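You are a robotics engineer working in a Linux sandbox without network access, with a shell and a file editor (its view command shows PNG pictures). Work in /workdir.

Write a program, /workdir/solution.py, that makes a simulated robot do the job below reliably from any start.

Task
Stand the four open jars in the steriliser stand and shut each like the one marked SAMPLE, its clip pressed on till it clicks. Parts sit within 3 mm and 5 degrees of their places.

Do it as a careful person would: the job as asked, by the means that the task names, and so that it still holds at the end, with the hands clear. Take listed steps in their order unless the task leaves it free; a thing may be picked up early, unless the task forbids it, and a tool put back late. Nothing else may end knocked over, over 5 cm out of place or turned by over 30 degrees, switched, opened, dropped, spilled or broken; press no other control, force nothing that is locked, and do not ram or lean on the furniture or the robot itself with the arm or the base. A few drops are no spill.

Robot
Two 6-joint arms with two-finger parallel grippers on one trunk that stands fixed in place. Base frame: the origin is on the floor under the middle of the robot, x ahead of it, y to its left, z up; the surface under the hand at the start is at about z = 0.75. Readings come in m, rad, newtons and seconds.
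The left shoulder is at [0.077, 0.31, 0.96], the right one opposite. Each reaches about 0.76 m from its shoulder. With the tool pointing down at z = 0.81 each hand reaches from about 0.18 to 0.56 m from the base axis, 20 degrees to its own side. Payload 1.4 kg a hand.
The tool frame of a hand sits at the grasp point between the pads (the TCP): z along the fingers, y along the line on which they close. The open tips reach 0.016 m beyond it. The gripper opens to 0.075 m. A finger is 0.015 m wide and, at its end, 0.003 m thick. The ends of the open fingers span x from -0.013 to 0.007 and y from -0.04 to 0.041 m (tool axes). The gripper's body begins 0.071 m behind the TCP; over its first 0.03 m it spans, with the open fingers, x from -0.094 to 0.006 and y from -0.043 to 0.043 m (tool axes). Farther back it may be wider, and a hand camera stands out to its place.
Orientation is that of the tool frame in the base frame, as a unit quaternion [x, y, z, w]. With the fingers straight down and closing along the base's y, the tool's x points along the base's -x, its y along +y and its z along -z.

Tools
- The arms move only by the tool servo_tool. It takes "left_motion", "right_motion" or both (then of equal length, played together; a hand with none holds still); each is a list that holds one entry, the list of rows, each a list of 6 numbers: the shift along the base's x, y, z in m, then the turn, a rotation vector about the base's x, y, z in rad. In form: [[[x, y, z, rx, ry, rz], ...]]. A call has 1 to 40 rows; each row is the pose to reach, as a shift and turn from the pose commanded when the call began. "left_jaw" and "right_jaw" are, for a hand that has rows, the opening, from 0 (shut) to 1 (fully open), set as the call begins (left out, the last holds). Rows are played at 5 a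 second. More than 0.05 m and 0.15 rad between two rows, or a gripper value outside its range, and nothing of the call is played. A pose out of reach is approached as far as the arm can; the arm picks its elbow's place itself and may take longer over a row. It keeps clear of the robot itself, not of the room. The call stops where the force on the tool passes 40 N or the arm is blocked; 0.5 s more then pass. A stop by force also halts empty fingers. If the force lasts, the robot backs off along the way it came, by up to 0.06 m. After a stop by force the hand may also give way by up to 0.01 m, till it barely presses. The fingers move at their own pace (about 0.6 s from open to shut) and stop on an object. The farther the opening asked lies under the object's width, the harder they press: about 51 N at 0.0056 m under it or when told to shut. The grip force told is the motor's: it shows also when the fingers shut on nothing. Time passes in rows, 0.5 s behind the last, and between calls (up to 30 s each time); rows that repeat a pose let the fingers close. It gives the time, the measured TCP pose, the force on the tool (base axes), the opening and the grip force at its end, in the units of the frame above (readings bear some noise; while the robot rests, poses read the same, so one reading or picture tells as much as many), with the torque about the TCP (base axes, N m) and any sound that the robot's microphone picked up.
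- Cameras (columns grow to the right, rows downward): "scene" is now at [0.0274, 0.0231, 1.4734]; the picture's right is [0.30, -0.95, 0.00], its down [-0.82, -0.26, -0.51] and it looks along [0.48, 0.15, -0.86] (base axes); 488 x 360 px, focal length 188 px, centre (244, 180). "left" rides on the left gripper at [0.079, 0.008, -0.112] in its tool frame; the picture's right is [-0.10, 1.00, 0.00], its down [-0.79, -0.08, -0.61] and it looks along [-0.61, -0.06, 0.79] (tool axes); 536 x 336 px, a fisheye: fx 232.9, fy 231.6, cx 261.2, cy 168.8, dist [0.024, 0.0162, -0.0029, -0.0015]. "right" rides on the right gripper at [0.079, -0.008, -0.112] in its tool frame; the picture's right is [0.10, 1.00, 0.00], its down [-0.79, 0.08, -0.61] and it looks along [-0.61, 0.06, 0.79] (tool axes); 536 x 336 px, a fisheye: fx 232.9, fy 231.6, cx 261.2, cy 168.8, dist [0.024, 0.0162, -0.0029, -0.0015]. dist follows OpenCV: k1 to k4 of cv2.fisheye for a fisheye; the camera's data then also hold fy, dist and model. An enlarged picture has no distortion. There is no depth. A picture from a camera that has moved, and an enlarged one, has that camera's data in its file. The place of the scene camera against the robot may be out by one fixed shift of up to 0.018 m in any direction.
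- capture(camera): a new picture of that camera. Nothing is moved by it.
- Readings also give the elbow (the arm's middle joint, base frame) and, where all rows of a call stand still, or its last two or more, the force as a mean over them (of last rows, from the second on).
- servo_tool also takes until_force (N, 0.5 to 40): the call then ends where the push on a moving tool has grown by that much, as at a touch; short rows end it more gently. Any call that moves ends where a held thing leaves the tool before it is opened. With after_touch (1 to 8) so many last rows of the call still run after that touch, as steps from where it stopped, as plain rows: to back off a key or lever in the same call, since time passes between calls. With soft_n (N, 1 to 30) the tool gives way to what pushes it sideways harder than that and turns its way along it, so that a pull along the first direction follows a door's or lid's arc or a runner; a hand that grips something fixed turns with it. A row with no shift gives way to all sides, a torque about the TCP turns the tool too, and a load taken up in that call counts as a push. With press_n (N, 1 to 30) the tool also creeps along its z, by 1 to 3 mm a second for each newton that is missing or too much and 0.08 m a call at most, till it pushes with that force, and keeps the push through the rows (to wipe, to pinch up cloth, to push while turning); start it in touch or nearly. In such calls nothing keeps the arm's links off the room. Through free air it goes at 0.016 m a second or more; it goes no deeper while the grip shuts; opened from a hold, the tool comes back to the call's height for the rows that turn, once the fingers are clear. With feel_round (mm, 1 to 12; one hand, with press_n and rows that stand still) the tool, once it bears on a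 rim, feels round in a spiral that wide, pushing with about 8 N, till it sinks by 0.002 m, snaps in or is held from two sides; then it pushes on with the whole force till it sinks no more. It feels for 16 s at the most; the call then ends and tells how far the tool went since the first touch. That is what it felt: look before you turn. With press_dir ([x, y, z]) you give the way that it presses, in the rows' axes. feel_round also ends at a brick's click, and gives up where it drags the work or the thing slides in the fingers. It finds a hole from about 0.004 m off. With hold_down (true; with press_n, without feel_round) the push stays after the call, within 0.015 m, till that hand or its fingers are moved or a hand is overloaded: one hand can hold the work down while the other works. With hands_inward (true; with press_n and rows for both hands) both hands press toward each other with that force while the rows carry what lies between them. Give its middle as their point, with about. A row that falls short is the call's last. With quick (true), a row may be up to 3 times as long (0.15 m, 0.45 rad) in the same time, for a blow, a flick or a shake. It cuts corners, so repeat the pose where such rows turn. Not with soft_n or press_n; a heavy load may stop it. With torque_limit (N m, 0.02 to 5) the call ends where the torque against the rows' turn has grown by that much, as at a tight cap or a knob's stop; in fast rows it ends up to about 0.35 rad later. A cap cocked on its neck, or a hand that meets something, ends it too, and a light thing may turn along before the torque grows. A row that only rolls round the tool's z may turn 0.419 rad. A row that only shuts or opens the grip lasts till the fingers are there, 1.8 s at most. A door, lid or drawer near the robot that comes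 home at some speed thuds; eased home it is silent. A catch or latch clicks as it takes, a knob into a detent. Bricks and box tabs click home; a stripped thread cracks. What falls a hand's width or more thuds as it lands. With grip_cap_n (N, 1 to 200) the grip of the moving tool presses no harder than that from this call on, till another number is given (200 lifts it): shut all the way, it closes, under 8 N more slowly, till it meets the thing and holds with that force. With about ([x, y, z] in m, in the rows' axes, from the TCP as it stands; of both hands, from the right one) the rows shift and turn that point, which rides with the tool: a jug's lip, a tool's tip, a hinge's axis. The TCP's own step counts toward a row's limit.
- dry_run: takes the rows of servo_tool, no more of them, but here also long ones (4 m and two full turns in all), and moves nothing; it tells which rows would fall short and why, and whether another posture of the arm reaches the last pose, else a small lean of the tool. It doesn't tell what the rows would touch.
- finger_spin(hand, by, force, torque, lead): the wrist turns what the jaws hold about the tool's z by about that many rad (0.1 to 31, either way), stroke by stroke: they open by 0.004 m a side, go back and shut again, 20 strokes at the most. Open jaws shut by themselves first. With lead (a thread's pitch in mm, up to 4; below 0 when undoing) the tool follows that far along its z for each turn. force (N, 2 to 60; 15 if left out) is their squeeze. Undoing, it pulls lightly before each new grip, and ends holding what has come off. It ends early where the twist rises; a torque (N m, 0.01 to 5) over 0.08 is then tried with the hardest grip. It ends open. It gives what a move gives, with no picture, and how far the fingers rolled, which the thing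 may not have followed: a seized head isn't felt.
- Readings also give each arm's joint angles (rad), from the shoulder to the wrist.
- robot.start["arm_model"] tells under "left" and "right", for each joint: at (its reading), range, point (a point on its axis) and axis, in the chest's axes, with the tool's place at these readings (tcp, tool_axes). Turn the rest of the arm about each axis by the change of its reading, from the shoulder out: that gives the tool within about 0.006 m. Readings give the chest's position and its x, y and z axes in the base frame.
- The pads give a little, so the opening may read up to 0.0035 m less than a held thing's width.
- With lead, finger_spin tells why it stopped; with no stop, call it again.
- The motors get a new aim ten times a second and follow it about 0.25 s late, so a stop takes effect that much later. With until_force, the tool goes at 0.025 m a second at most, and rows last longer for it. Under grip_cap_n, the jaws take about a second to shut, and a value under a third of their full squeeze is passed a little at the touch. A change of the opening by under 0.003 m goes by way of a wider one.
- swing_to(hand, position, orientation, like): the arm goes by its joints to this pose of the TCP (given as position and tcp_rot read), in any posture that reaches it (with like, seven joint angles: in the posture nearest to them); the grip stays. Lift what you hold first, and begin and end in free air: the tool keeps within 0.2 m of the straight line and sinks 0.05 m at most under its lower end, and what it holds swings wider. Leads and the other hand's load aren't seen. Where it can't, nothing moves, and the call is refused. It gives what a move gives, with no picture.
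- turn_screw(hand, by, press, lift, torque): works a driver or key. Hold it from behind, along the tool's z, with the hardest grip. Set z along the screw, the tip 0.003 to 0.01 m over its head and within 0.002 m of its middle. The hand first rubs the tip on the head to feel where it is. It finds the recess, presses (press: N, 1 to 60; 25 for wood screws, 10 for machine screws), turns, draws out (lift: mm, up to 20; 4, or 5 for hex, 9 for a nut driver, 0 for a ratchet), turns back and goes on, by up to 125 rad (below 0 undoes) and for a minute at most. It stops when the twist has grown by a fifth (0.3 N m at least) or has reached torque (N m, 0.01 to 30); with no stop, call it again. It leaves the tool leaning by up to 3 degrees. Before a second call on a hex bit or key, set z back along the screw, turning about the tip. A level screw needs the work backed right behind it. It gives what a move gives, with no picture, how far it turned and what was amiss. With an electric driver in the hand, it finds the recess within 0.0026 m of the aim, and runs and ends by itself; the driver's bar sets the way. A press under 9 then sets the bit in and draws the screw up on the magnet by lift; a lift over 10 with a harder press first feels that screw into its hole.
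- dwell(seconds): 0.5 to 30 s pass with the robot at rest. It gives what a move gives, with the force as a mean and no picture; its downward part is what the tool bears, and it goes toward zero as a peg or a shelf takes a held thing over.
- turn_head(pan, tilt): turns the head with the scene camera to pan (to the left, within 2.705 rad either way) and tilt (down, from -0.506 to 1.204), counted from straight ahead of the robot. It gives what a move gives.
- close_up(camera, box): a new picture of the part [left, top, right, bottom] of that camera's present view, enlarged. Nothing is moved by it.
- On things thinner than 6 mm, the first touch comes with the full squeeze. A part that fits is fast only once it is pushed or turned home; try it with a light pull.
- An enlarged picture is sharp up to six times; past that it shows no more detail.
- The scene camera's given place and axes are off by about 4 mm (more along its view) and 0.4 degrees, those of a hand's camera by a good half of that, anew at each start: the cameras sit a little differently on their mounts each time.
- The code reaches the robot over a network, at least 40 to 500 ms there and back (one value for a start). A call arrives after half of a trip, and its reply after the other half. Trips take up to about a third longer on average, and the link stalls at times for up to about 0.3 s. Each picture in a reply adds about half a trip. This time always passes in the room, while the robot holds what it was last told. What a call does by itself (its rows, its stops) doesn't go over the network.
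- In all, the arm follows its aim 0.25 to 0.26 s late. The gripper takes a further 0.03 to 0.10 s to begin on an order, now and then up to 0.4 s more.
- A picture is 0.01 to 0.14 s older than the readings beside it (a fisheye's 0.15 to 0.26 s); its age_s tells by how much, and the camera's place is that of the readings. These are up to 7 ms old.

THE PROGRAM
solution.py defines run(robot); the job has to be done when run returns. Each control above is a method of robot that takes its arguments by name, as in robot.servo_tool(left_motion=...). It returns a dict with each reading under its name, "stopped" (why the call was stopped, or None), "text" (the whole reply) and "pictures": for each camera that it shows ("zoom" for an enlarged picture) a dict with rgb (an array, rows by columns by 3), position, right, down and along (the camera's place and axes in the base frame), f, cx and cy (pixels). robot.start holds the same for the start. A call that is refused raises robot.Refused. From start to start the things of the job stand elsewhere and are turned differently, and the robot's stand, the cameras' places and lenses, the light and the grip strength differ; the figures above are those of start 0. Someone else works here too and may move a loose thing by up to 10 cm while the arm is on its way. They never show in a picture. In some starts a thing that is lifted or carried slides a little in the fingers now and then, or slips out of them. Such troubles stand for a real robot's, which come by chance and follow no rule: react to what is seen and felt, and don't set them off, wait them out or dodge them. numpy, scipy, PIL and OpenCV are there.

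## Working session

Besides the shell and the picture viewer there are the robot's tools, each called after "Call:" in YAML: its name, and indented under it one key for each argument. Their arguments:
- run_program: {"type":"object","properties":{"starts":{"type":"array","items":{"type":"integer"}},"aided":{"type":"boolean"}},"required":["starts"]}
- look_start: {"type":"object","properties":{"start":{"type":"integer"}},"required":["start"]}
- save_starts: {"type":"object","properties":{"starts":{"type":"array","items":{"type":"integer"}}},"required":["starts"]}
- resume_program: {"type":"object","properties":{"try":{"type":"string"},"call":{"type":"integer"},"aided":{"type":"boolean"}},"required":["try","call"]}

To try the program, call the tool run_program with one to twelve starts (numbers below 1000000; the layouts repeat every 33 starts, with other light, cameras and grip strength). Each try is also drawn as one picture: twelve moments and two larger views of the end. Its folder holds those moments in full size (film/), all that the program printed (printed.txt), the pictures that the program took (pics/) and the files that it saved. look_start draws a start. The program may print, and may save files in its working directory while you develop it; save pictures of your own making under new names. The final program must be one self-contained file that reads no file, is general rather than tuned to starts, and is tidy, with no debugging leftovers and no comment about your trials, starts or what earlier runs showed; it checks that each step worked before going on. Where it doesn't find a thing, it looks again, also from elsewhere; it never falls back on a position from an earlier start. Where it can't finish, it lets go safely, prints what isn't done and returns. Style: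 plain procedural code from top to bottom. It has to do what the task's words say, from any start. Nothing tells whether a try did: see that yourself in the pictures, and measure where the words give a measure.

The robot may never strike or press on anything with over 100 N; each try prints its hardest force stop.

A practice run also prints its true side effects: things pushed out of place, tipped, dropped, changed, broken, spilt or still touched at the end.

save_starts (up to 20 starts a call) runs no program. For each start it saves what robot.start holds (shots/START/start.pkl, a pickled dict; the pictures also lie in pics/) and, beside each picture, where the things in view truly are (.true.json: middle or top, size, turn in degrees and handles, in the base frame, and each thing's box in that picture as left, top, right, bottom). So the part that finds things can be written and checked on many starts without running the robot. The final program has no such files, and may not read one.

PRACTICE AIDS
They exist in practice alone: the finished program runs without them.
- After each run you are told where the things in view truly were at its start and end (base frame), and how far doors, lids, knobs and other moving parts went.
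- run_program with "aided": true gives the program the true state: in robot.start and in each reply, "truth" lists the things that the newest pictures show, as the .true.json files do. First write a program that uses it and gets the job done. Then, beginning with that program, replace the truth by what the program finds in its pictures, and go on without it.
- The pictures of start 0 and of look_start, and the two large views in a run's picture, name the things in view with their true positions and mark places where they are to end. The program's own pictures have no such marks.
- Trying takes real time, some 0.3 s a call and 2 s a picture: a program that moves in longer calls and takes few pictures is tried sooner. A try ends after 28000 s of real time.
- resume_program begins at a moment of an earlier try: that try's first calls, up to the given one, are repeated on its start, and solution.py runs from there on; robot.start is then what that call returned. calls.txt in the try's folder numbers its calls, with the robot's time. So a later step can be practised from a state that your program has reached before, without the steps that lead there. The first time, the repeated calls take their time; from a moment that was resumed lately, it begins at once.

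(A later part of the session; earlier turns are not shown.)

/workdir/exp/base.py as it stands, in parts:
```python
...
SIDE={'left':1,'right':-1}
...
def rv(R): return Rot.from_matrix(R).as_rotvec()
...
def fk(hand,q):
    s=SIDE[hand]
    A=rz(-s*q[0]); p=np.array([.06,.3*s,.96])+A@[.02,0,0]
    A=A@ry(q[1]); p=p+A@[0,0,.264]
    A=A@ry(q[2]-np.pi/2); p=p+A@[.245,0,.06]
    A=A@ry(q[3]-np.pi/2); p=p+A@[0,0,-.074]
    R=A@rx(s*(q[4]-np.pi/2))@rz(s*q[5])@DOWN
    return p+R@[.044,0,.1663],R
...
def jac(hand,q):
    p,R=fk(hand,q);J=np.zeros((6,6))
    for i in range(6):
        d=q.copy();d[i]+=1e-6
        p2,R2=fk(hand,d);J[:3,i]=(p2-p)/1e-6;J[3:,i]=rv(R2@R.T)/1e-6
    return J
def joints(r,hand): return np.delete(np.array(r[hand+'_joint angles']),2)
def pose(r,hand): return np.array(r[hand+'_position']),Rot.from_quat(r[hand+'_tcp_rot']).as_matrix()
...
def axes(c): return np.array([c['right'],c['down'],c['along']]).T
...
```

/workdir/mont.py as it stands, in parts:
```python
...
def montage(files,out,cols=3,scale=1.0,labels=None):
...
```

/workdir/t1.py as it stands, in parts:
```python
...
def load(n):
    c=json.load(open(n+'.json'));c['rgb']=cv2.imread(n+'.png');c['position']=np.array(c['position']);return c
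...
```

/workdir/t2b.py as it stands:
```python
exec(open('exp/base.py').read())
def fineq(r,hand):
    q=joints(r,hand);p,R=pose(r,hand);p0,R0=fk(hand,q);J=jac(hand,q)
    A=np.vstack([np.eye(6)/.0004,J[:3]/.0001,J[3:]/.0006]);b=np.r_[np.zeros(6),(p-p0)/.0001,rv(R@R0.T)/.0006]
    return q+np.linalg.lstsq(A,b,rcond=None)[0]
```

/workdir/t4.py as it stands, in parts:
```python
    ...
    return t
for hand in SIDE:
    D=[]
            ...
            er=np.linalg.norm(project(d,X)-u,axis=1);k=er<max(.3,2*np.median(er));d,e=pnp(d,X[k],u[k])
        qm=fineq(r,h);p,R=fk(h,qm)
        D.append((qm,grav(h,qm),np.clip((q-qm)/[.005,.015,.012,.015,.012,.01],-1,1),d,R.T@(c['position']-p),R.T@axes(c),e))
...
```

```bash
cd /workdir; python3 - <<'E'
from t2b import *
import glob
o=pickle.load(open(glob.glob('runs/011*/e3.pkl')[0],'rb'))
pq=None
for q,r,t in o:
    m=fineq(r,'left')
    print(t.ljust(3),' '.join('%6.1f'%v for v in (q-m)*1e3),'|',' '.join('%5.1f'%v for v in (m-pq)*1e3) if pq is not None else '');pq=m
E
```

```text
go    10.8   26.5  -30.4  -19.7    5.2   15.5 | 
rev   12.8   22.4  -28.8   30.4   25.2   28.2 |  13.6  75.6 -53.6  14.9  34.6  28.9
st    13.2   24.2  -31.0   29.3   19.1   21.1 |   0.7   0.2   0.3   4.1   9.1  10.1
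st    11.9   25.0  -26.0   25.4   17.4   21.4 |   2.3   1.2  -7.0   6.9   4.7   2.7
st     9.6   20.5  -12.7   14.5   16.3   20.7 |   3.3   6.5 -15.3  14.0   4.0   3.7
st    10.5   22.5  -14.7   16.2   17.7   22.9 |   0.1   0.0   0.0   1.3   1.7   0.8
st    10.8   25.2  -17.6   19.6   15.6   17.1 |   0.7  -0.7   0.9  -0.5   5.0   8.8
st     9.5   20.1  -15.0   16.6   15.0   18.0 |   2.3   7.2  -4.6   6.0   3.6   2.1
st    10.4   21.2  -15.3   18.2   18.1   21.0 |   0.1   0.8  -1.7   1.3  -0.0   0.0
st    11.5   24.1  -19.1   22.0   21.3   23.2 |  -0.1  -0.9   1.8  -0.8  -0.3   0.7
st     7.3   25.8  -20.5   24.1   13.3   12.7 |   5.3   0.3  -0.6   0.9  11.1  13.6
st     7.7   28.2  -23.1   28.0   14.3   15.5 |   0.5  -0.4   0.6  -0.9   2.0   0.2
st     9.1   27.2  -23.0   26.5   16.2   16.5 |  -0.4   3.0  -2.2   4.6   1.1   2.0
st    10.3   27.2  -24.0   24.3   15.8   18.2 |  -0.2   2.0  -1.0   5.2   3.5   1.3
st    10.7   28.3  -25.4   27.0   16.8   19.7 |   0.6   0.8  -0.5   0.3   2.0   1.5
st     9.8   22.7  -21.9   22.9   16.5   20.6 |   1.9   7.6  -5.6   7.1   3.2   2.0
dw     9.4   22.5  -21.1   22.7   16.5   19.1 |   0.3   0.2  -0.7   0.3   0.0   1.5
rev    0.2  -18.0    6.1  -13.6  -14.0   -5.0 |  -0.4  -3.5   4.7  -3.8  -3.1  -1.5
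st     0.9  -19.8    8.3  -16.5  -14.8   -6.1 |  -1.6  -0.2  -0.1  -0.1  -2.1  -1.8
st     1.8  -20.2    7.9  -15.6  -14.0   -9.2 |  -2.0  -1.6   2.4  -3.8  -3.8   0.0
st     0.7  -22.8   10.5  -18.8  -17.0  -12.2 |   0.1   0.6  -0.7   0.2  -0.0   0.0
st    -0.4  -24.1   12.0  -21.4  -15.2  -15.3 |   0.1  -0.7   0.5  -0.5  -4.7   0.1
st    -1.1  -26.1   14.0  -24.4  -18.4  -18.2 |  -0.3   0.0  -0.0  -0.0   0.1  -0.1
st    -0.9  -28.0   15.8  -22.9  -10.9  -18.9 |  -1.2  -0.1   0.2  -4.4 -10.4  -2.3
st    -2.4  -29.2   17.3  -20.8  -14.5  -21.3 |   0.5  -0.8   0.5  -5.1   0.5  -0.6
st    -3.8  -30.2   10.2  -19.9  -17.1  -23.8 |   0.4  -1.0   9.1  -3.9  -0.3  -0.4
st    -3.7  -32.3   10.3  -17.7  -16.1  -16.4 |  -1.1   0.1   1.9  -5.2  -4.1 -10.4
st    -4.4  -34.2   11.9  -19.4  -17.2  -17.3 |  -0.3  -0.1   0.4  -1.3  -1.9  -2.1
st    -5.3  -36.1   14.0  -22.2  -17.5  -14.9 |  -0.1  -0.0  -0.1  -0.2  -2.6  -5.4
st    -5.8  -38.0   16.1  -25.1  -18.5  -16.4 |  -0.4  -0.2  -0.1  -0.1  -2.0  -1.5
st    -6.9  -35.2   13.2  -20.3  -11.4  -13.4 |   0.0  -4.7   4.9  -7.8 -10.1  -5.9
st    -7.0  -37.3   15.3  -23.2  -12.6  -14.9 |  -0.9   0.0  -0.1  -0.1  -1.8  -1.5
dw    -6.7  -37.1   15.3  -23.4  -12.7  -14.8 |  -0.3  -0.2   0.0   0.2   0.1  -0.1
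go    -9.4   11.0   -4.5  -29.6  -14.3  -13.7 | -106.4   5.8  -8.9 -487.9 -19.4 -17.1
rev    1.6   22.8  -22.4   28.6   18.2   22.5 |   4.6  59.7 -34.1   6.8  22.1   5.4
st     2.7   23.8  -22.4   25.2   17.1   14.8 |  -0.0   1.0  -2.0   6.4   4.1  10.6
st     3.6   25.8  -24.4   28.2   19.5   16.7 |   0.1   0.0  -0.0   0.0   0.6   1.2
st     4.0   24.9  -20.4   25.1   16.1   13.8 |   0.6   2.9  -6.0   6.1   6.5   5.9
st     5.0   28.2  -25.0   28.2   17.6   16.2 |  -0.0  -1.3   2.5  -0.0   1.5   0.6
st     5.8   29.1  -24.6   28.3   17.3   19.4 |   0.2   1.1  -2.4   2.9   3.3  -0.3
st     6.3   25.0  -16.7   19.4   15.5   14.3 |   0.5   6.1  -9.8  11.8   4.8   8.1
st     6.7   27.6  -20.4   23.4   15.6   17.5 |   0.6  -0.6   1.6  -0.9   2.9  -0.2
st     8.1   29.1  -20.8   25.2   14.9   18.3 |  -0.4   0.5  -1.6   1.2   3.7   2.3
st     8.4   29.2  -20.8   22.0   17.4   18.1 |   0.7   1.9  -2.0   6.1   0.5   3.2
st     9.4   27.6  -21.4   20.3   16.6   19.2 |  -0.0   3.6  -1.4   4.8   3.8   1.8
st     9.8   29.9  -23.1   23.7   17.9   18.7 |   0.7  -0.3  -0.3  -0.4   1.7   3.5
st    10.1   30.8  -23.5   26.1   15.8   18.6 |   0.7   1.0  -1.6   0.6   5.1   3.1
st    10.5   31.1  -25.6   28.7   17.4   19.9 |   0.6   1.7   0.1   0.3   1.4   1.7
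st    10.4   34.4  -29.6   32.3   14.4   17.3 |   1.1  -1.3   2.0  -0.6   6.1   5.6
dw     9.8   33.6  -29.0   32.3   14.4   17.1 |   0.6   0.8  -0.6  -0.0  -0.1   0.2
rev    1.7   -8.9    1.6   -6.0  -13.6   -7.3 |  -1.5  -1.5   1.4  -1.7  -5.6  -1.2
st     1.5   -9.8    1.4   -7.3  -15.2  -10.0 |  -0.8  -1.1   2.2  -1.7  -1.3  -0.3
st     0.6  -11.7    3.5  -10.3  -18.3  -12.9 |  -0.2  -0.1  -0.1  -0.0   0.0  -0.1
st    -0.4  -13.7    5.4  -13.4  -21.3  -16.0 |   0.0  -0.1   0.1   0.1  -0.0   0.0
st     0.0  -15.2    6.1  -15.8  -11.9  -16.9 |  -1.5  -0.5   1.3  -0.6 -12.3  -2.0
st    -0.9  -16.5    7.2  -18.1  -14.9  -19.9 |  -0.0  -0.7   0.9  -0.7  -0.0  -0.0
st    -1.8  -19.7   11.4  -21.9  -16.1  -15.6 |  -0.1   1.3  -2.2   0.8  -1.8  -7.4
st    -1.5  -20.3   11.3  -24.1  -15.8  -18.9 |  -1.3  -1.4   2.2  -0.8  -3.3   0.4
st    -3.1  -21.8   12.2  -19.0  -16.9  -14.8 |   0.6  -0.5   1.1  -8.1  -2.0  -7.1
st    -3.8  -24.4   15.6  -22.4  -18.5  -17.7 |  -0.3   0.5  -1.4   0.5  -1.4  -0.1
st    -4.2  -26.0   17.5  -25.9  -14.2  -13.8 |  -0.6  -0.4   0.1   0.4  -7.3  -6.9
st    -5.2  -26.7   11.2  -21.8  -17.0  -14.9 |   0.1  -1.3   8.3  -7.0  -0.2  -2.0
st    -5.8  -29.6   14.7  -22.9  -20.1  -16.2 |  -0.4   0.9  -1.4  -1.9   0.1  -1.7
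st    -6.4  -30.4   13.5  -20.4  -16.0  -17.7 |  -0.4  -1.2   3.2  -5.5  -7.0  -1.5
st    -6.6  -32.4   10.3  -17.8  -12.0  -17.0 |  -0.8  -0.0   5.1  -5.7  -7.0  -3.8
dw    -6.3  -31.1    8.5  -16.3  -10.6  -16.9 |  -0.3  -1.2   1.8  -1.4  -1.4  -0.1
```

```bash
cd /workdir
cat > t6.py <<'E'
from t2b import *
import glob
from scipy.optimize import least_squares
o=pickle.load(open(glob.glob('runs/011*/e3.pkl')[0],'rb'))
o1=pickle.load(open('runs/009_start3/e1.pkl','rb'))
for name,D in (('s7',[('left',q,r) for q,r,t in o]),('s3',[('left',q,r) for i,q,r in o1['dead']]+[(h,q,r) for h,r,q,c in o1['cal'] if h=='left'])):
  for mode in ('pinv3','inv6','damp6'):
    def f(x):
        out=[]
        for h,q,r in D:
            m=fineq(r,h);J=jac(h,m);tau=x[:6]*(q-m)+x[6:12]
            if mode=='pinv3': F=np.linalg.pinv(J[:3].T)@tau
            elif mode=='inv6': F=np.linalg.solve(J.T,tau)[:3]
            else: F=np.linalg.solve(J@J.T+x[12]**2*np.eye(6),J@tau)[:3]
            out.append(-F-r[h+'_contact_force'])
        return np.r_[np.ravel(out),x[6:12]*.5]
    s=least_squares(f,np.r_[80,80,80,10,10,10,np.zeros(6),.02]);print(name,mode,s.x.round(2),np.sqrt(np.mean(s.fun**2)).round(2))
# which reading is cleanest
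res=pickle.load(open('pics/cal.pkl','rb'))
for h in SIDE:
    a=[];b=[]
    for hh,r,q,c,d,e,G,u in res:
        if hh!=h: continue
        p,R=pose(r,h);p2,R2=fk(h,joints(r,h))
        a.append(np.r_[R.T@(c['position']-p),rv(R.T@axes(c))]);b.append(np.r_[p2-p,rv(R2@R.T)])
    print(h,'cam in tool',np.mean(a,0),np.std(a,0)*1e3,'fk-pose',np.mean(b,0)*1e3,np.std(b,0)*1e3)
E
python3 t6.py; sed -e "s/qm=fineq(r,h);p,R=fk(h,qm)/mR0=rm({'left':[0,0,0],'right':[0,0,0]}[h]);p,R=pose(r,h);M=MM[h];R=axes(c)@M[1].T;U,_,V=np.linalg.svd(R);R=U@V;qm=ik(h,c['position']-R@M[0],R);p,R=fk(h,qm)/" -e "s/^for hand in SIDE:/MM={h:(np.mean([pose(x[1],h)[1].T@(x[3]['position']-pose(x[1],h)[0]) for x in res if x[0]==h],0),Rot.from_matrix([pose(x[1],h)[1].T@axes(x[3]) for x in res if x[0]==h]).mean().as_matrix()) for h in SIDE}\nfor hand in SIDE:/" t4.py > t4b.py; python3 t4b.py | grep -A1 "1, 1, 0"
```

```text
Still running in the background as job /tmp/bash_jobs.1000/c5c60588a9e6 (pid 1908).
```

```bash
cd /workdir; cat /tmp/bash_jobs.1000/c5c60588a9e6/stdout; kill -- -$(cat /tmp/bash_jobs.1000/c5c60588a9e6/pid)
```

```text
s7 pinv3 [ 33.19   1.5  329.75  -7.77 137.45 734.77   0.58  -0.1    1.14   0.04   1.52  -0.74   0.02] 2.25
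s7 inv6 [32.53 62.71  7.96 15.48 -3.23 14.94 -0.02  0.36  0.34  0.39  0.04 -0.    0.02] 1.84
s7 damp6 [32.8  62.56  8.08 15.52 -3.18 14.88 -0.04  0.41  0.4   0.45  0.05  0.01 -0.  ] 1.84
s3 pinv3 [ 46.8   37.75 185.64   7.45   2.91  32.07   1.01  -3.15   5.76  -4.9    1.97  -0.96   0.02] 1.9
s3 inv6 [35.92 47.44 43.47 -0.62  0.97  3.51  0.24 -0.18 -0.23 -0.23 -0.23 -0.2   0.02] 1.26
s3 damp6 [36.26 49.53 45.33  0.31  0.97  3.55  0.26 -0.16 -0.24 -0.23 -0.24 -0.22  0.03] 1.26
left cam in tool [ 0.0797  0.0075 -0.1114 -0.496  -0.5463  1.6018] [0.4581 0.2961 0.2141 1.7778 1.4766 0.9652] fk-pose [-0.0555  0.1017 -0.129   0.0621  0.278  -0.333 ] [0.2657 0.1779 0.2755 0.8917 1.2063 1.0447]
right cam in tool [ 0.0787 -0.0087 -0.113  -0.5353 -0.4823  1.416 ] [0.4917 0.3961 0.2256 0.9654 1.2035 0.8793] fk-pose [ 0.043  -0.0481 -0.0352  0.0492  0.2807  0.2876] [0.2939 0.2914 0.3107 1.1918 1.0063 0.9612]
(1, 1, 0) rms mm [0.2  0.21 0.31] deg [0.073 0.054 0.055] scale -0.0042
   off [ 13.2 -10.9  14.1 -22.9  34.9 -10.2] comp [ 0.   0.6 -0.5  9.   1.5 -1.5] dir [-3.  -1.4 -1.2 -3.1 -2.5 -1. ] gsign [0. 0. 0. 0. 0. 0.] mount [ 1.4 -0.1  1.8  0.9 -2.2 -1.5]
--
(1, 1, 0) rms mm [0.5  0.37 0.66] deg [0.102 0.096 0.077] scale -0.0071
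   off [ 18.7 -23.   -1.3 -30.9  27.2  23.2] comp [-0.   0.9  1.3 19.3 48.7  1.3] dir [-2.9 -1.   0.8 -0.4 -1.7 -1.8] gsign [0. 0. 0. 0. 0. 0.] mount [ 3.2  0.6  6.4 -1.2 -4.6 -3.5]
bash: kill: (-1908) - No such process
```

```bash
cd /workdir; ls; echo ------; cat exp/base.py; echo ------; cat exp/survey.py
```

```text
exp
k0.py
lst.py
mont.py
ortho.py
ov.py
pics
plan.py
runs
shots
solution.py
start0
t1.py
t2.py
t2b.py
t3.py
t4.py
t4b.py
t5.py
t6.py
------
import numpy as np, time, pickle, cv2
from scipy.spatial.transform import Rotation as Rot
np.set_printoptions(precision=4,suppress=True,linewidth=170)
SIDE={'left':1,'right':-1}
DOWN=np.diag([-1.,1,-1])
QLO=np.array([-2.583,-1.535,0.035,-1.535,0.035,-2.059]);QHI=np.array([3.019,2.059,3.054,1.535,3.106,2.059])
def rx(a): c,s=np.cos(a),np.sin(a); return np.array([[1,0,0],[0,c,-s],[0,s,c]])
def ry(a): c,s=np.cos(a),np.sin(a); return np.array([[c,0,s],[0,1,0],[-s,0,c]])
def rz(a): c,s=np.cos(a),np.sin(a); return np.array([[c,-s,0],[s,c,0],[0,0,1]])
def rv(R): return Rot.from_matrix(R).as_rotvec()
def rm(v): return Rot.from_rotvec(v).as_matrix()
def fk(hand,q):
    s=SIDE[hand]
    A=rz(-s*q[0]); p=np.array([.06,.3*s,.96])+A@[.02,0,0]
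    A=A@ry(q[1]); p=p+A@[0,0,.264]
    A=A@ry(q[2]-np.pi/2); p=p+A@[.245,0,.06]
    A=A@ry(q[3]-np.pi/2); p=p+A@[0,0,-.074]
    R=A@rx(s*(q[4]-np.pi/2))@rz(s*q[5])@DOWN
    return p+R@[.044,0,.1663],R
def ik(hand,p,R):
    s=SIDE[hand]
    w=p-R@[.044,0,.1663]-[.06,.3*s,.96]
    a1=np.arctan2(w[1],w[0])
    pitch,a5,a6=Rot.from_matrix(rz(-a1)@R@DOWN).as_euler('YXZ')
    r=np.hypot(w[0],w[1])-.02+.074*np.sin(pitch); z=w[2]+.074*np.cos(pitch)
    l1,l2,d=.264,np.hypot(.245,.06),np.hypot(r,z)
    c=(d*d-l1*l1-l2*l2)/(2*l1*l2)
    if abs(c)>1: return None
    bend=np.arccos(c)
    q2=np.arctan2(r,z)-np.arctan2(l2*np.sin(bend),l1+l2*np.cos(bend))
    q3=bend+np.arctan2(.06,.245)
    return np.array([-s*a1,q2,q3,pitch-q2-q3+np.pi,s*a5+np.pi/2,s*a6])
def jac(hand,q):
    p,R=fk(hand,q);J=np.zeros((6,6))
    for i in range(6):
        d=q.copy();d[i]+=1e-6
        p2,R2=fk(hand,d);J[:3,i]=(p2-p)/1e-6;J[3:,i]=rv(R2@R.T)/1e-6
    return J
def joints(r,hand): return np.delete(np.array(r[hand+'_joint angles']),2)
def pose(r,hand): return np.array(r[hand+'_position']),Rot.from_quat(r[hand+'_tcp_rot']).as_matrix()
CMD={}
def swing(robot,hand,p,R):
    r=robot.swing_to(hand=hand,position=[float(v) for v in p],orientation=[float(v) for v in Rot.from_matrix(R).as_quat()])
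    CMD[hand]=(np.array(p,float),R); return r
def line(robot,hand,p,R=None,step=.03,turn=.12,hold=0,**kw):
    p0,R0=CMD[hand]; R=R0 if R is None else R
    d=np.array(p)-p0; w=rv(R@R0.T)
    n=int(max(1,np.ceil(np.linalg.norm(d)/step),np.ceil(np.linalg.norm(w)/turn)))
    rows=[[float(v) for v in np.r_[d,w]*min(1,(k+1)/n)] for k in range(n+hold)]
    if 'jaw' in kw: kw[hand+'_jaw']=float(kw.pop('jaw'))
    r=robot.servo_tool(**{hand+'_motion':[rows]},**kw)
    CMD[hand]=(np.array(p,float),R); return r
def axes(c): return np.array([c['right'],c['down'],c['along']]).T
def project(c,P):
    X=(np.atleast_2d(P)-c['position'])@axes(c)
    u=X[:,:2]/X[:,2:]
    if c.get('model')=='fisheye':
        r=np.hypot(X[:,0],X[:,1])+1e-12;t=np.arctan2(r,X[:,2]);k=c['dist']
        td=t*(1+k[0]*t**2+k[1]*t**4+k[2]*t**6+k[3]*t**8)
        u=X[:,:2]*(td/r)[:,None]
    return u*[c['f'],c.get('fy',c['f'])]+[c['cx'],c['cy']]
def lean(hand,p,tilt,spin=0):
    a=np.arctan2(p[1]-.3*SIDE[hand],p[0]-.06)
    return rz(a)@ry(-np.radians(tilt))@rz(np.radians(spin))@DOWN
def park(robot,hand):
    p=np.array([.17,.48*SIDE[hand],1.0]);return swing(robot,hand,p,lean(hand,p,0))
def zoom(robot,cam,c,P,half):
    """close-up around world point P, half-angle 'half' px in the full picture"""
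    u=project(c,P)[0];w,h=(488,360) if cam=='scene' else (536,336);u=np.clip(u,[half,half],[w-half,h-half])
    return robot.close_up(camera=cam,box=[float(v) for v in (u[0]-half,u[1]-half,u[0]+half,u[1]+half)])['pictures']['zoom']
def handcam(r,hand):
    p,R=pose(r,hand);s=SIDE[hand]
    A=R@np.array([[-.0975*s,.9952,0],[-.788,-.077*s,-.6107],[-.6079,-.0595*s,.7918]]).T
    return dict(position=p+R@[.0795,.008*s,-.112],right=A[:,0],down=A[:,1],along=A[:,2],f=232.9,fy=231.6,cx=261.2,cy=168.8,dist=[.024,.0162,-.0029,-.0015],model='fisheye')
def lite(r): return {k:v for k,v in r.items() if k not in('pictures',)}
def play(robot,hand,poses,**kw):
    if 'jaw' in kw: kw[hand+'_jaw']=float(kw.pop('jaw'))
    for k in range(0,len(poses),40):
        p0,R0=CMD[hand];part=poses[k:k+40]
        rows=[[float(v) for v in np.r_[p-p0,rv(R@R0.T)]] for p,R in part]
        r=robot.servo_tool(**{hand+'_motion':[rows]},**kw);CMD[hand]=part[-1]
    return r
def jmove(robot,hand,q,hold=0,**kw):
    q0=ik(hand,*CMD[hand]);n=int(np.ceil(np.abs(q-q0).sum()/.07))+1
    return play(robot,hand,[fk(hand,q0+(q-q0)*min(1,(k+1)/n)) for k in range(n+hold)],**kw)
------
def run(robot):
    park(robot,'left');park(robot,'right')
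    robot.turn_head(pan=0.15,tilt=1.03)
    c=robot.capture(camera='scene')['pictures']['scene']
    out=[c]
    z=800/c['f'];w,h=488/z,360/z
    for x in (.64,.34):
        for y in (.47,.10,-.27):
            u=project(c,[x,y,.77])[0]
            out.append(robot.close_up(camera='scene',box=[float(v) for v in (u[0]-w/2,u[1]-h/2,u[0]+w/2,u[1]+h/2)])['pictures']['zoom'])
    pickle.dump(out,open('survey.pkl','wb'))
```

View /workdir/start0/pics/000_scene.png

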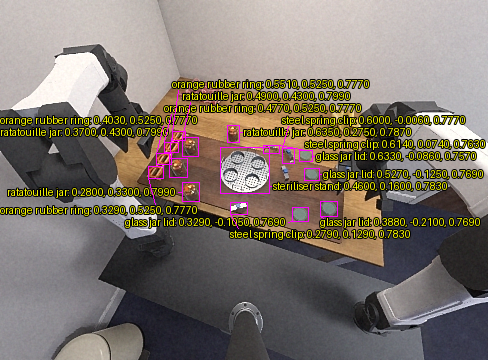

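```bash
cd /workdir; cat ortho.py mont.py lst.py; echo -----; cat t3.py; echo -----; cat t4.py; ls pics exp runs
```

```text
exec(open('exp/base.py').read())
def ortho(tiles,z=.77,res=.001,x0=.82,x1=.15,y0=.68,y1=-.48):
    xs=np.arange(x0,x1,-res);ys=np.arange(y0,y1,-res)
    X,Y=np.meshgrid(xs,ys,indexing='ij');P=np.stack([X.ravel(),Y.ravel(),np.full(X.size,z)],1)
    out=np.zeros(X.shape+(3,),np.uint8);best=np.full(X.shape,0.)
    for c in tiles:
        u=project(c,P).reshape(X.shape+(2,)).astype(np.float32);h,w=c['rgb'].shape[:2]
        m=np.minimum(np.minimum(u[...,0],w-1-u[...,0]),np.minimum(u[...,1],h-1-u[...,1]))
        im=cv2.remap(c['rgb'],u[...,0],u[...,1],cv2.INTER_CUBIC)
        k=m>best;out[k]=im[k];best[k]=m[k]
    return out
if __name__=='__main__':
    import sys
    ims=[ortho(pickle.load(open(d+'/survey.pkl','rb'))[1:])[...,::-1] for d in sys.argv[1:]]
    cv2.imwrite('pics/m.png',np.vstack(ims))
import sys, cv2, numpy as np
def montage(files,out,cols=3,scale=1.0,labels=None):
    ims=[cv2.imread(f) if isinstance(f,str) else f for f in files]
    ims=[cv2.resize(i,None,fx=scale,fy=scale,interpolation=cv2.INTER_CUBIC if scale>1 else cv2.INTER_AREA) for i in ims]
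    h=max(i.shape[0] for i in ims);w=max(i.shape[1] for i in ims)
    rows=(len(ims)+cols-1)//cols
    M=np.zeros((h*rows,w*cols,3),np.uint8)
    for k,i in enumerate(ims):
        y,x=k//cols*h,k%cols*w
        M[y:y+i.shape[0],x:x+i.shape[1]]=i
        lab=labels[k] if labels else (files[k].split('/')[-1][:-4] if isinstance(files[k],str) else str(k))
        cv2.putText(M,lab,(x+3,y+14),0,.45,(0,255,255),1)
    cv2.imwrite(out,M)
if __name__=='__main__':
    montage(sys.argv[4:],sys.argv[1],int(sys.argv[2]),float(sys.argv[3]))
import json,sys,glob
def things(s):
    out=[]
    for c in ['scene','left','right']:
        for t in json.load(open(f'shots/{s}/pics/000_{c}.true.json'))['things']:
            if not any(o['name']==t['name'] and o['centre']==t['centre'] for o in out): out.append(t)
    return sorted(out,key=lambda t:t['name'])
if __name__=='__main__':
  for s in sys.argv[1:]:
    print('start',s)
    for t in things(s):
        print('  ',{k:v for k,v in t.items() if k not in('box',)})
-----
exec(open('exp/base.py').read())
from mont import montage
from scipy.spatial import cKDTree
def dots(c):
    g=cv2.GaussianBlur(c['rgb'].astype(np.float32).mean(2),(0,0),.7)
    k=cv2.getStructuringElement(cv2.MORPH_ELLIPSE,(19,19))
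    bg=cv2.morphologyEx(g,cv2.MORPH_CLOSE,k);d=1-g/(bg+1)
    n,lab,st,cen=cv2.connectedComponentsWithStats((d>.3).astype(np.uint8))
    out=[]
    for i in range(1,n):
        x,y,w,h,a=st[i]
        if a<10 or a>220 or a<.6*w*h or w>2.5*h or h>2.5*w: continue
        m=(lab[y:y+h,x:x+w]==i)*(d[y:y+h,x:x+w]-.25).clip(0,.25)
        Y,X=np.mgrid[y:y+h,x:x+w];out.append([(X*m).sum()/m.sum(),(Y*m).sum()/m.sum()])
    return np.array(out)+.5
def onplane(c,u,z):
    d=np.c_[(u-[c['cx'],c['cy']])/c['f'],np.ones(len(u))]@axes(c).T
    return c['position']+d*((z-c['position'][2])/d[:,2])[:,None]
def lattice(c,u,S,pitch):
    P=onplane(c,u,.765)[:,:2]
    T=cKDTree(P);i0=T.query(S[:2])[1]
    near=np.linalg.norm(P-P[i0],axis=1)
    D=np.array([P[j]-P[i] for i in np.where(near<.04)[0] for j in T.query(P[i],5)[1][1:]])
    D=D[abs(np.linalg.norm(D,axis=1)/pitch-1)<.25]
    ex=np.median([d*np.sign(d[0]) for d in D if abs(d[0])>abs(d[1])],0);ey=np.median([d*np.sign(d[1]) for d in D if abs(d[0])<abs(d[1])],0)
    G=(P-P[i0])@np.linalg.inv([ex,ey])
    for rad in (.03,.045,.06,.08,.13,.13):
        ok=(near<rad)&(np.abs(G-G.round()).max(1)<(.25 if rad<.05 else .1))
        H=cv2.findHomography(u[ok],G[ok].round())[0]
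        G=cv2.perspectiveTransform(u[None],H)[0]
    return G.round()[ok],u[ok]
def pnp(c,X,u):
    K=np.array([[c['f'],0,c['cx']],[0,c['f'],c['cy']],[0,0,1]]);A=axes(c)
    ok,r,t=cv2.solvePnP(X,u,K,None,rv(A.T).reshape(3,1),(-A.T@c['position']).reshape(3,1),True)
    A=rm(r.ravel()).T;d=dict(c,position=-A@t.ravel(),right=A[:,0],down=A[:,1],along=A[:,2])
    return d,np.sqrt(((project(d,X)-u)**2).sum(1).mean())
def rect(c,S,z,half=.125,res=.0005):
    a=np.arange(half,-half,-res);X,Y=np.meshgrid(S[0]+a,S[1]+a,indexing='ij')
    u=(project(c,np.c_[X.ravel(),Y.ravel(),np.full(X.size,z)])-.5).reshape(X.shape+(2,)).astype(np.float32)
    return cv2.remap(c['rgb'],u[...,0],u[...,1],cv2.INTER_LINEAR)
if __name__=='__main__':
  o=pickle.load(open('runs/009_start3/e1.pkl','rb'))
  S=np.array([.406,.11,.765]);pitch=.012;ims=[];res=[]
  for h,r,q,c in o['cal']:
    u=dots(c);G,u=lattice(c,u,S,pitch)
    X=np.c_[G*pitch+S[:2],np.full(len(G),.765)]
    d,e=pnp(c,X,u)
    # plate centre from outline
    im=rect(d,S,.765,.15).astype(float);m=((im[...,0]-im[...,2])/(im.sum(2)+1)<.04)&(im.sum(2)>200)
    gx=np.hypot(*np.gradient(cv2.GaussianBlur((im[...,0]-im[...,2])/(im.sum(2)+1),(0,0),1.5)))
    t=np.linspace(0,6.283,200);best=max((np.minimum(gx[(300-(i*pitch/2+R*np.cos(t))/.0005).round().astype(int).clip(0,599),(300-(j*pitch/2+R*np.sin(t))/.0005).round().astype(int).clip(0,599)],.02).mean(),i,j,R) for i in range(-7,8) for j in range(-7,8) for R in np.arange(.1,.116,.0005))
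    d['position']=d['position']-[best[1]*pitch/2,best[2]*pitch/2,0]
    print(h,len(G),round(e,2),best[1:3],round(best[3],4),(d['position']-c['position'])*1000,np.degrees(rv(axes(d)@axes(c).T)).round(2)) if len(res)%3==0 else 0
    res.append((h,r,q,c,d,e,G*pitch-[best[1]*pitch/2,best[2]*pitch/2],u))
  pickle.dump(res,open('pics/cal.pkl','wb'))
  montage([np.median([rect(x[4],S,z,res=.0004) for x in res],0).astype(np.uint8)[...,::-1].copy() for z in (.765,.787,.803)],'pics/m.png',3)
-----
from t3 import *
from scipy.optimize import least_squares
from t2b import fineq
res=pickle.load(open('pics/cal.pkl','rb'));S=np.array([.406,.11,.765])
def grav(hand,q):
    # gravity torque per joint of rough link masses
    s=SIDE[hand];A=rz(-s*q[0]);p1=np.array([.06,.3*s,.96])+A@[.02,0,0];ay=A[:,1]
    A=A@ry(q[1]);p2=p1+A@[0,0,.264];A=A@ry(q[2]-np.pi/2);p3=p2+A@[.245,0,.06];A=A@ry(q[3]-np.pi/2);p4=p3+A@[0,0,-.074]
    p,R=fk(hand,q);ms=[(1.47,(p1+p2)/2),(.98,(p2+p3)/2),(.47,p3*.3+p4*.7+A[:,0]*.04),(.4,p4),(.7,p+R@[-.035,0,-.09])]
    ax=[None,ay,ay,ay,s*A[:,0],-s*R[:,2]];ps=[None,p1,p2,p3,p4,p4];t=np.zeros(6)
    for j in range(1,6): t[j]=sum(np.cross(c-ps[j],[0,0,-9.81*m])@ax[j] for m,c in ms[min(j-1,4):])
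    return t
for hand in SIDE:
    D=[]
    for h,r,q,c,d,e,G,u in res:
        if h!=hand: continue
        X=np.c_[G+S[:2],np.full(len(G),.765)]
        for it in range(3):
            er=np.linalg.norm(project(d,X)-u,axis=1);k=er<max(.3,2*np.median(er));d,e=pnp(d,X[k],u[k])
        qm=fineq(r,h);p,R=fk(h,qm)
        D.append((qm,grav(h,qm),np.clip((q-qm)/[.005,.015,.012,.015,.012,.01],-1,1),d,R.T@(c['position']-p),R.T@axes(c),e))
    print(hand,'px',np.mean([x[-1] for x in D]),'mount sd',np.std([x[4] for x in D],0)*1000)
    mp=np.mean([x[4] for x in D],0);mR=Rot.from_matrix([x[5] for x in D]).mean().as_matrix()
    def f(x,use,full=False):
        out=[]
        for qm,g,sg,d,_,_,_ in D:
            p,R=fk(hand,qm+x[:6]+use[0]*x[6:12]*g+use[1]*x[12:18]*sg+use[2]*x[28:34]*np.tanh(g/.1))
            cp=p+R@(mp+x[18:21]);cR=R@mR@rm(x[21:24])
            dp=cp-(S+x[25:28]+(d['position']-S)*(1+x[24]));dr=rv(cR@axes(d).T)
            at=R@([0,0,0]-mp)
            out.append(np.r_[(dp+np.cross(dr,at))*1000,np.degrees(dr)*4])
        out=np.array(out)
        if full: return out
        return np.r_[out.ravel(),x[:6]/.05*.4,x[6:12]/.05*.4,x[12:18]/.05*.4,x[18:21]/.003*.4,x[21:24]/.005*.4,x[25:28]/.0005*.4,x[28:]/.05*.4]
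    for use in ((0,0,0),(1,0,0),(1,1,0),(1,1,1)):
        x=least_squares(f,np.zeros(34),args=(use,),x_scale=.01).x;o=f(x,use,True)
        print(use,'rms mm',o[:,:3].std(0).round(2),'deg',(o[:,3:].std(0)/4).round(3),'scale',x[24].round(4))
        print('   off',(x[:6]*1e3).round(1),'comp',(x[6:12]*1e3).round(1),'dir',(x[12:18]*1e3).round(1),'gsign',(x[28:]*1e3).round(1),'mount',(x[18:24]*1e3).round(1))
    print('grav range',np.min([x[1] for x in D],0),np.max([x[1] for x in D],0))
exp:
base.py
e1.py
e2.py
e3.py
survey.py

pics:
cal.pkl
m.png
plan1.png
plan2.png

runs:
002_start1
004_start0
005_start1
006_start2
006_start4
007_start3
008_start3
009_start3
010_start3
010_start36
011_start7
```

```bash
cd /workdir; export OMP_NUM_THREADS=1; python3 ortho.py runs/006_start2 runs/006_start4; cp pics/m.png pics/ortho24.png; python3 -c "
import pickle,numpy as np
from mont import montage
o=pickle.load(open('runs/010_start3/e2.pkl','rb'))
print(type(o), len(o))
def pics(x):
    if isinstance(x,dict):
        if 'rgb' in x: return [x['rgb'][...,::-1].copy()]
        return sum([pics(v) for v in x.values()],[])
    if isinstance(x,(list,tuple)): return sum([pics(v) for v in x],[])
    return []
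p=pics(o);print(len(p));montage(p[:8],'pics/e2.png',4,.75)
"; cat shots/0/pics/000_scene.true.json | head -c 1500
```

```text
<class 'list'> 8
8
{"time_s": 0.0, "things": [{"name": "steriliser stand", "centre": [0.46, 0.16, 0.783], "size": [0.216, 0.216, 0.043], "yaw": -90.0, "tilt": 0, "foot_top_z": [0.762, 0.805], "box": [220, 147, 269, 193]}, {"name": "ratatouille jar", "centre": [0.28, 0.33, 0.799], "size": [0.058, 0.058, 0.074], "yaw": 123.0, "tilt": 0, "foot_top_z": [0.762, 0.836], "box": [182, 182, 199, 201]}, {"name": "orange rubber ring", "centre": [0.329, 0.525, 0.777], "size": [0.058, 0.057, 0.003], "yaw": 90.0, "tilt": 0, "foot_top_z": [0.776, 0.779], "box": [148, 166, 163, 178]}, {"name": "glass jar lid", "centre": [0.633, -0.086, 0.757], "size": [0.058, 0.058, 0.015], "yaw": 78.0, "tilt": 0, "foot_top_z": [0.75, 0.765], "box": [299, 150, 312, 161]}, {"name": "ratatouille jar", "centre": [0.37, 0.43, 0.799], "size": [0.058, 0.058, 0.074], "yaw": -25.0, "tilt": 0, "foot_top_z": [0.762, 0.836], "box": [169, 158, 187, 177]}, {"name": "orange rubber ring", "centre": [0.403, 0.525, 0.777], "size": [0.058, 0.057, 0.003], "yaw": 105.0, "tilt": 0, "foot_top_z": [0.776, 0.779], "box": [156, 153, 171, 164]}, {"name": "glass jar lid", "centre": [0.388, -0.21, 0.769], "size": [0.058, 0.058, 0.015], "yaw": -55.0, "tilt": 0, "foot_top_z": [0.762, 0.777], "box": [320, 201, 337, 216]}, {"name": "ratatouille jar", "centre": [0.635, 0.275, 0.787], "size": [0.058, 0.058, 0.074], "yaw": 169.0, "tilt": 0, "foot_top_z": [0.75, 0.824], "box": [227, 125, 239, 142]}, {"name": "orange rubber ring", "centre": [0.477, 0.525, 0.777],
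```

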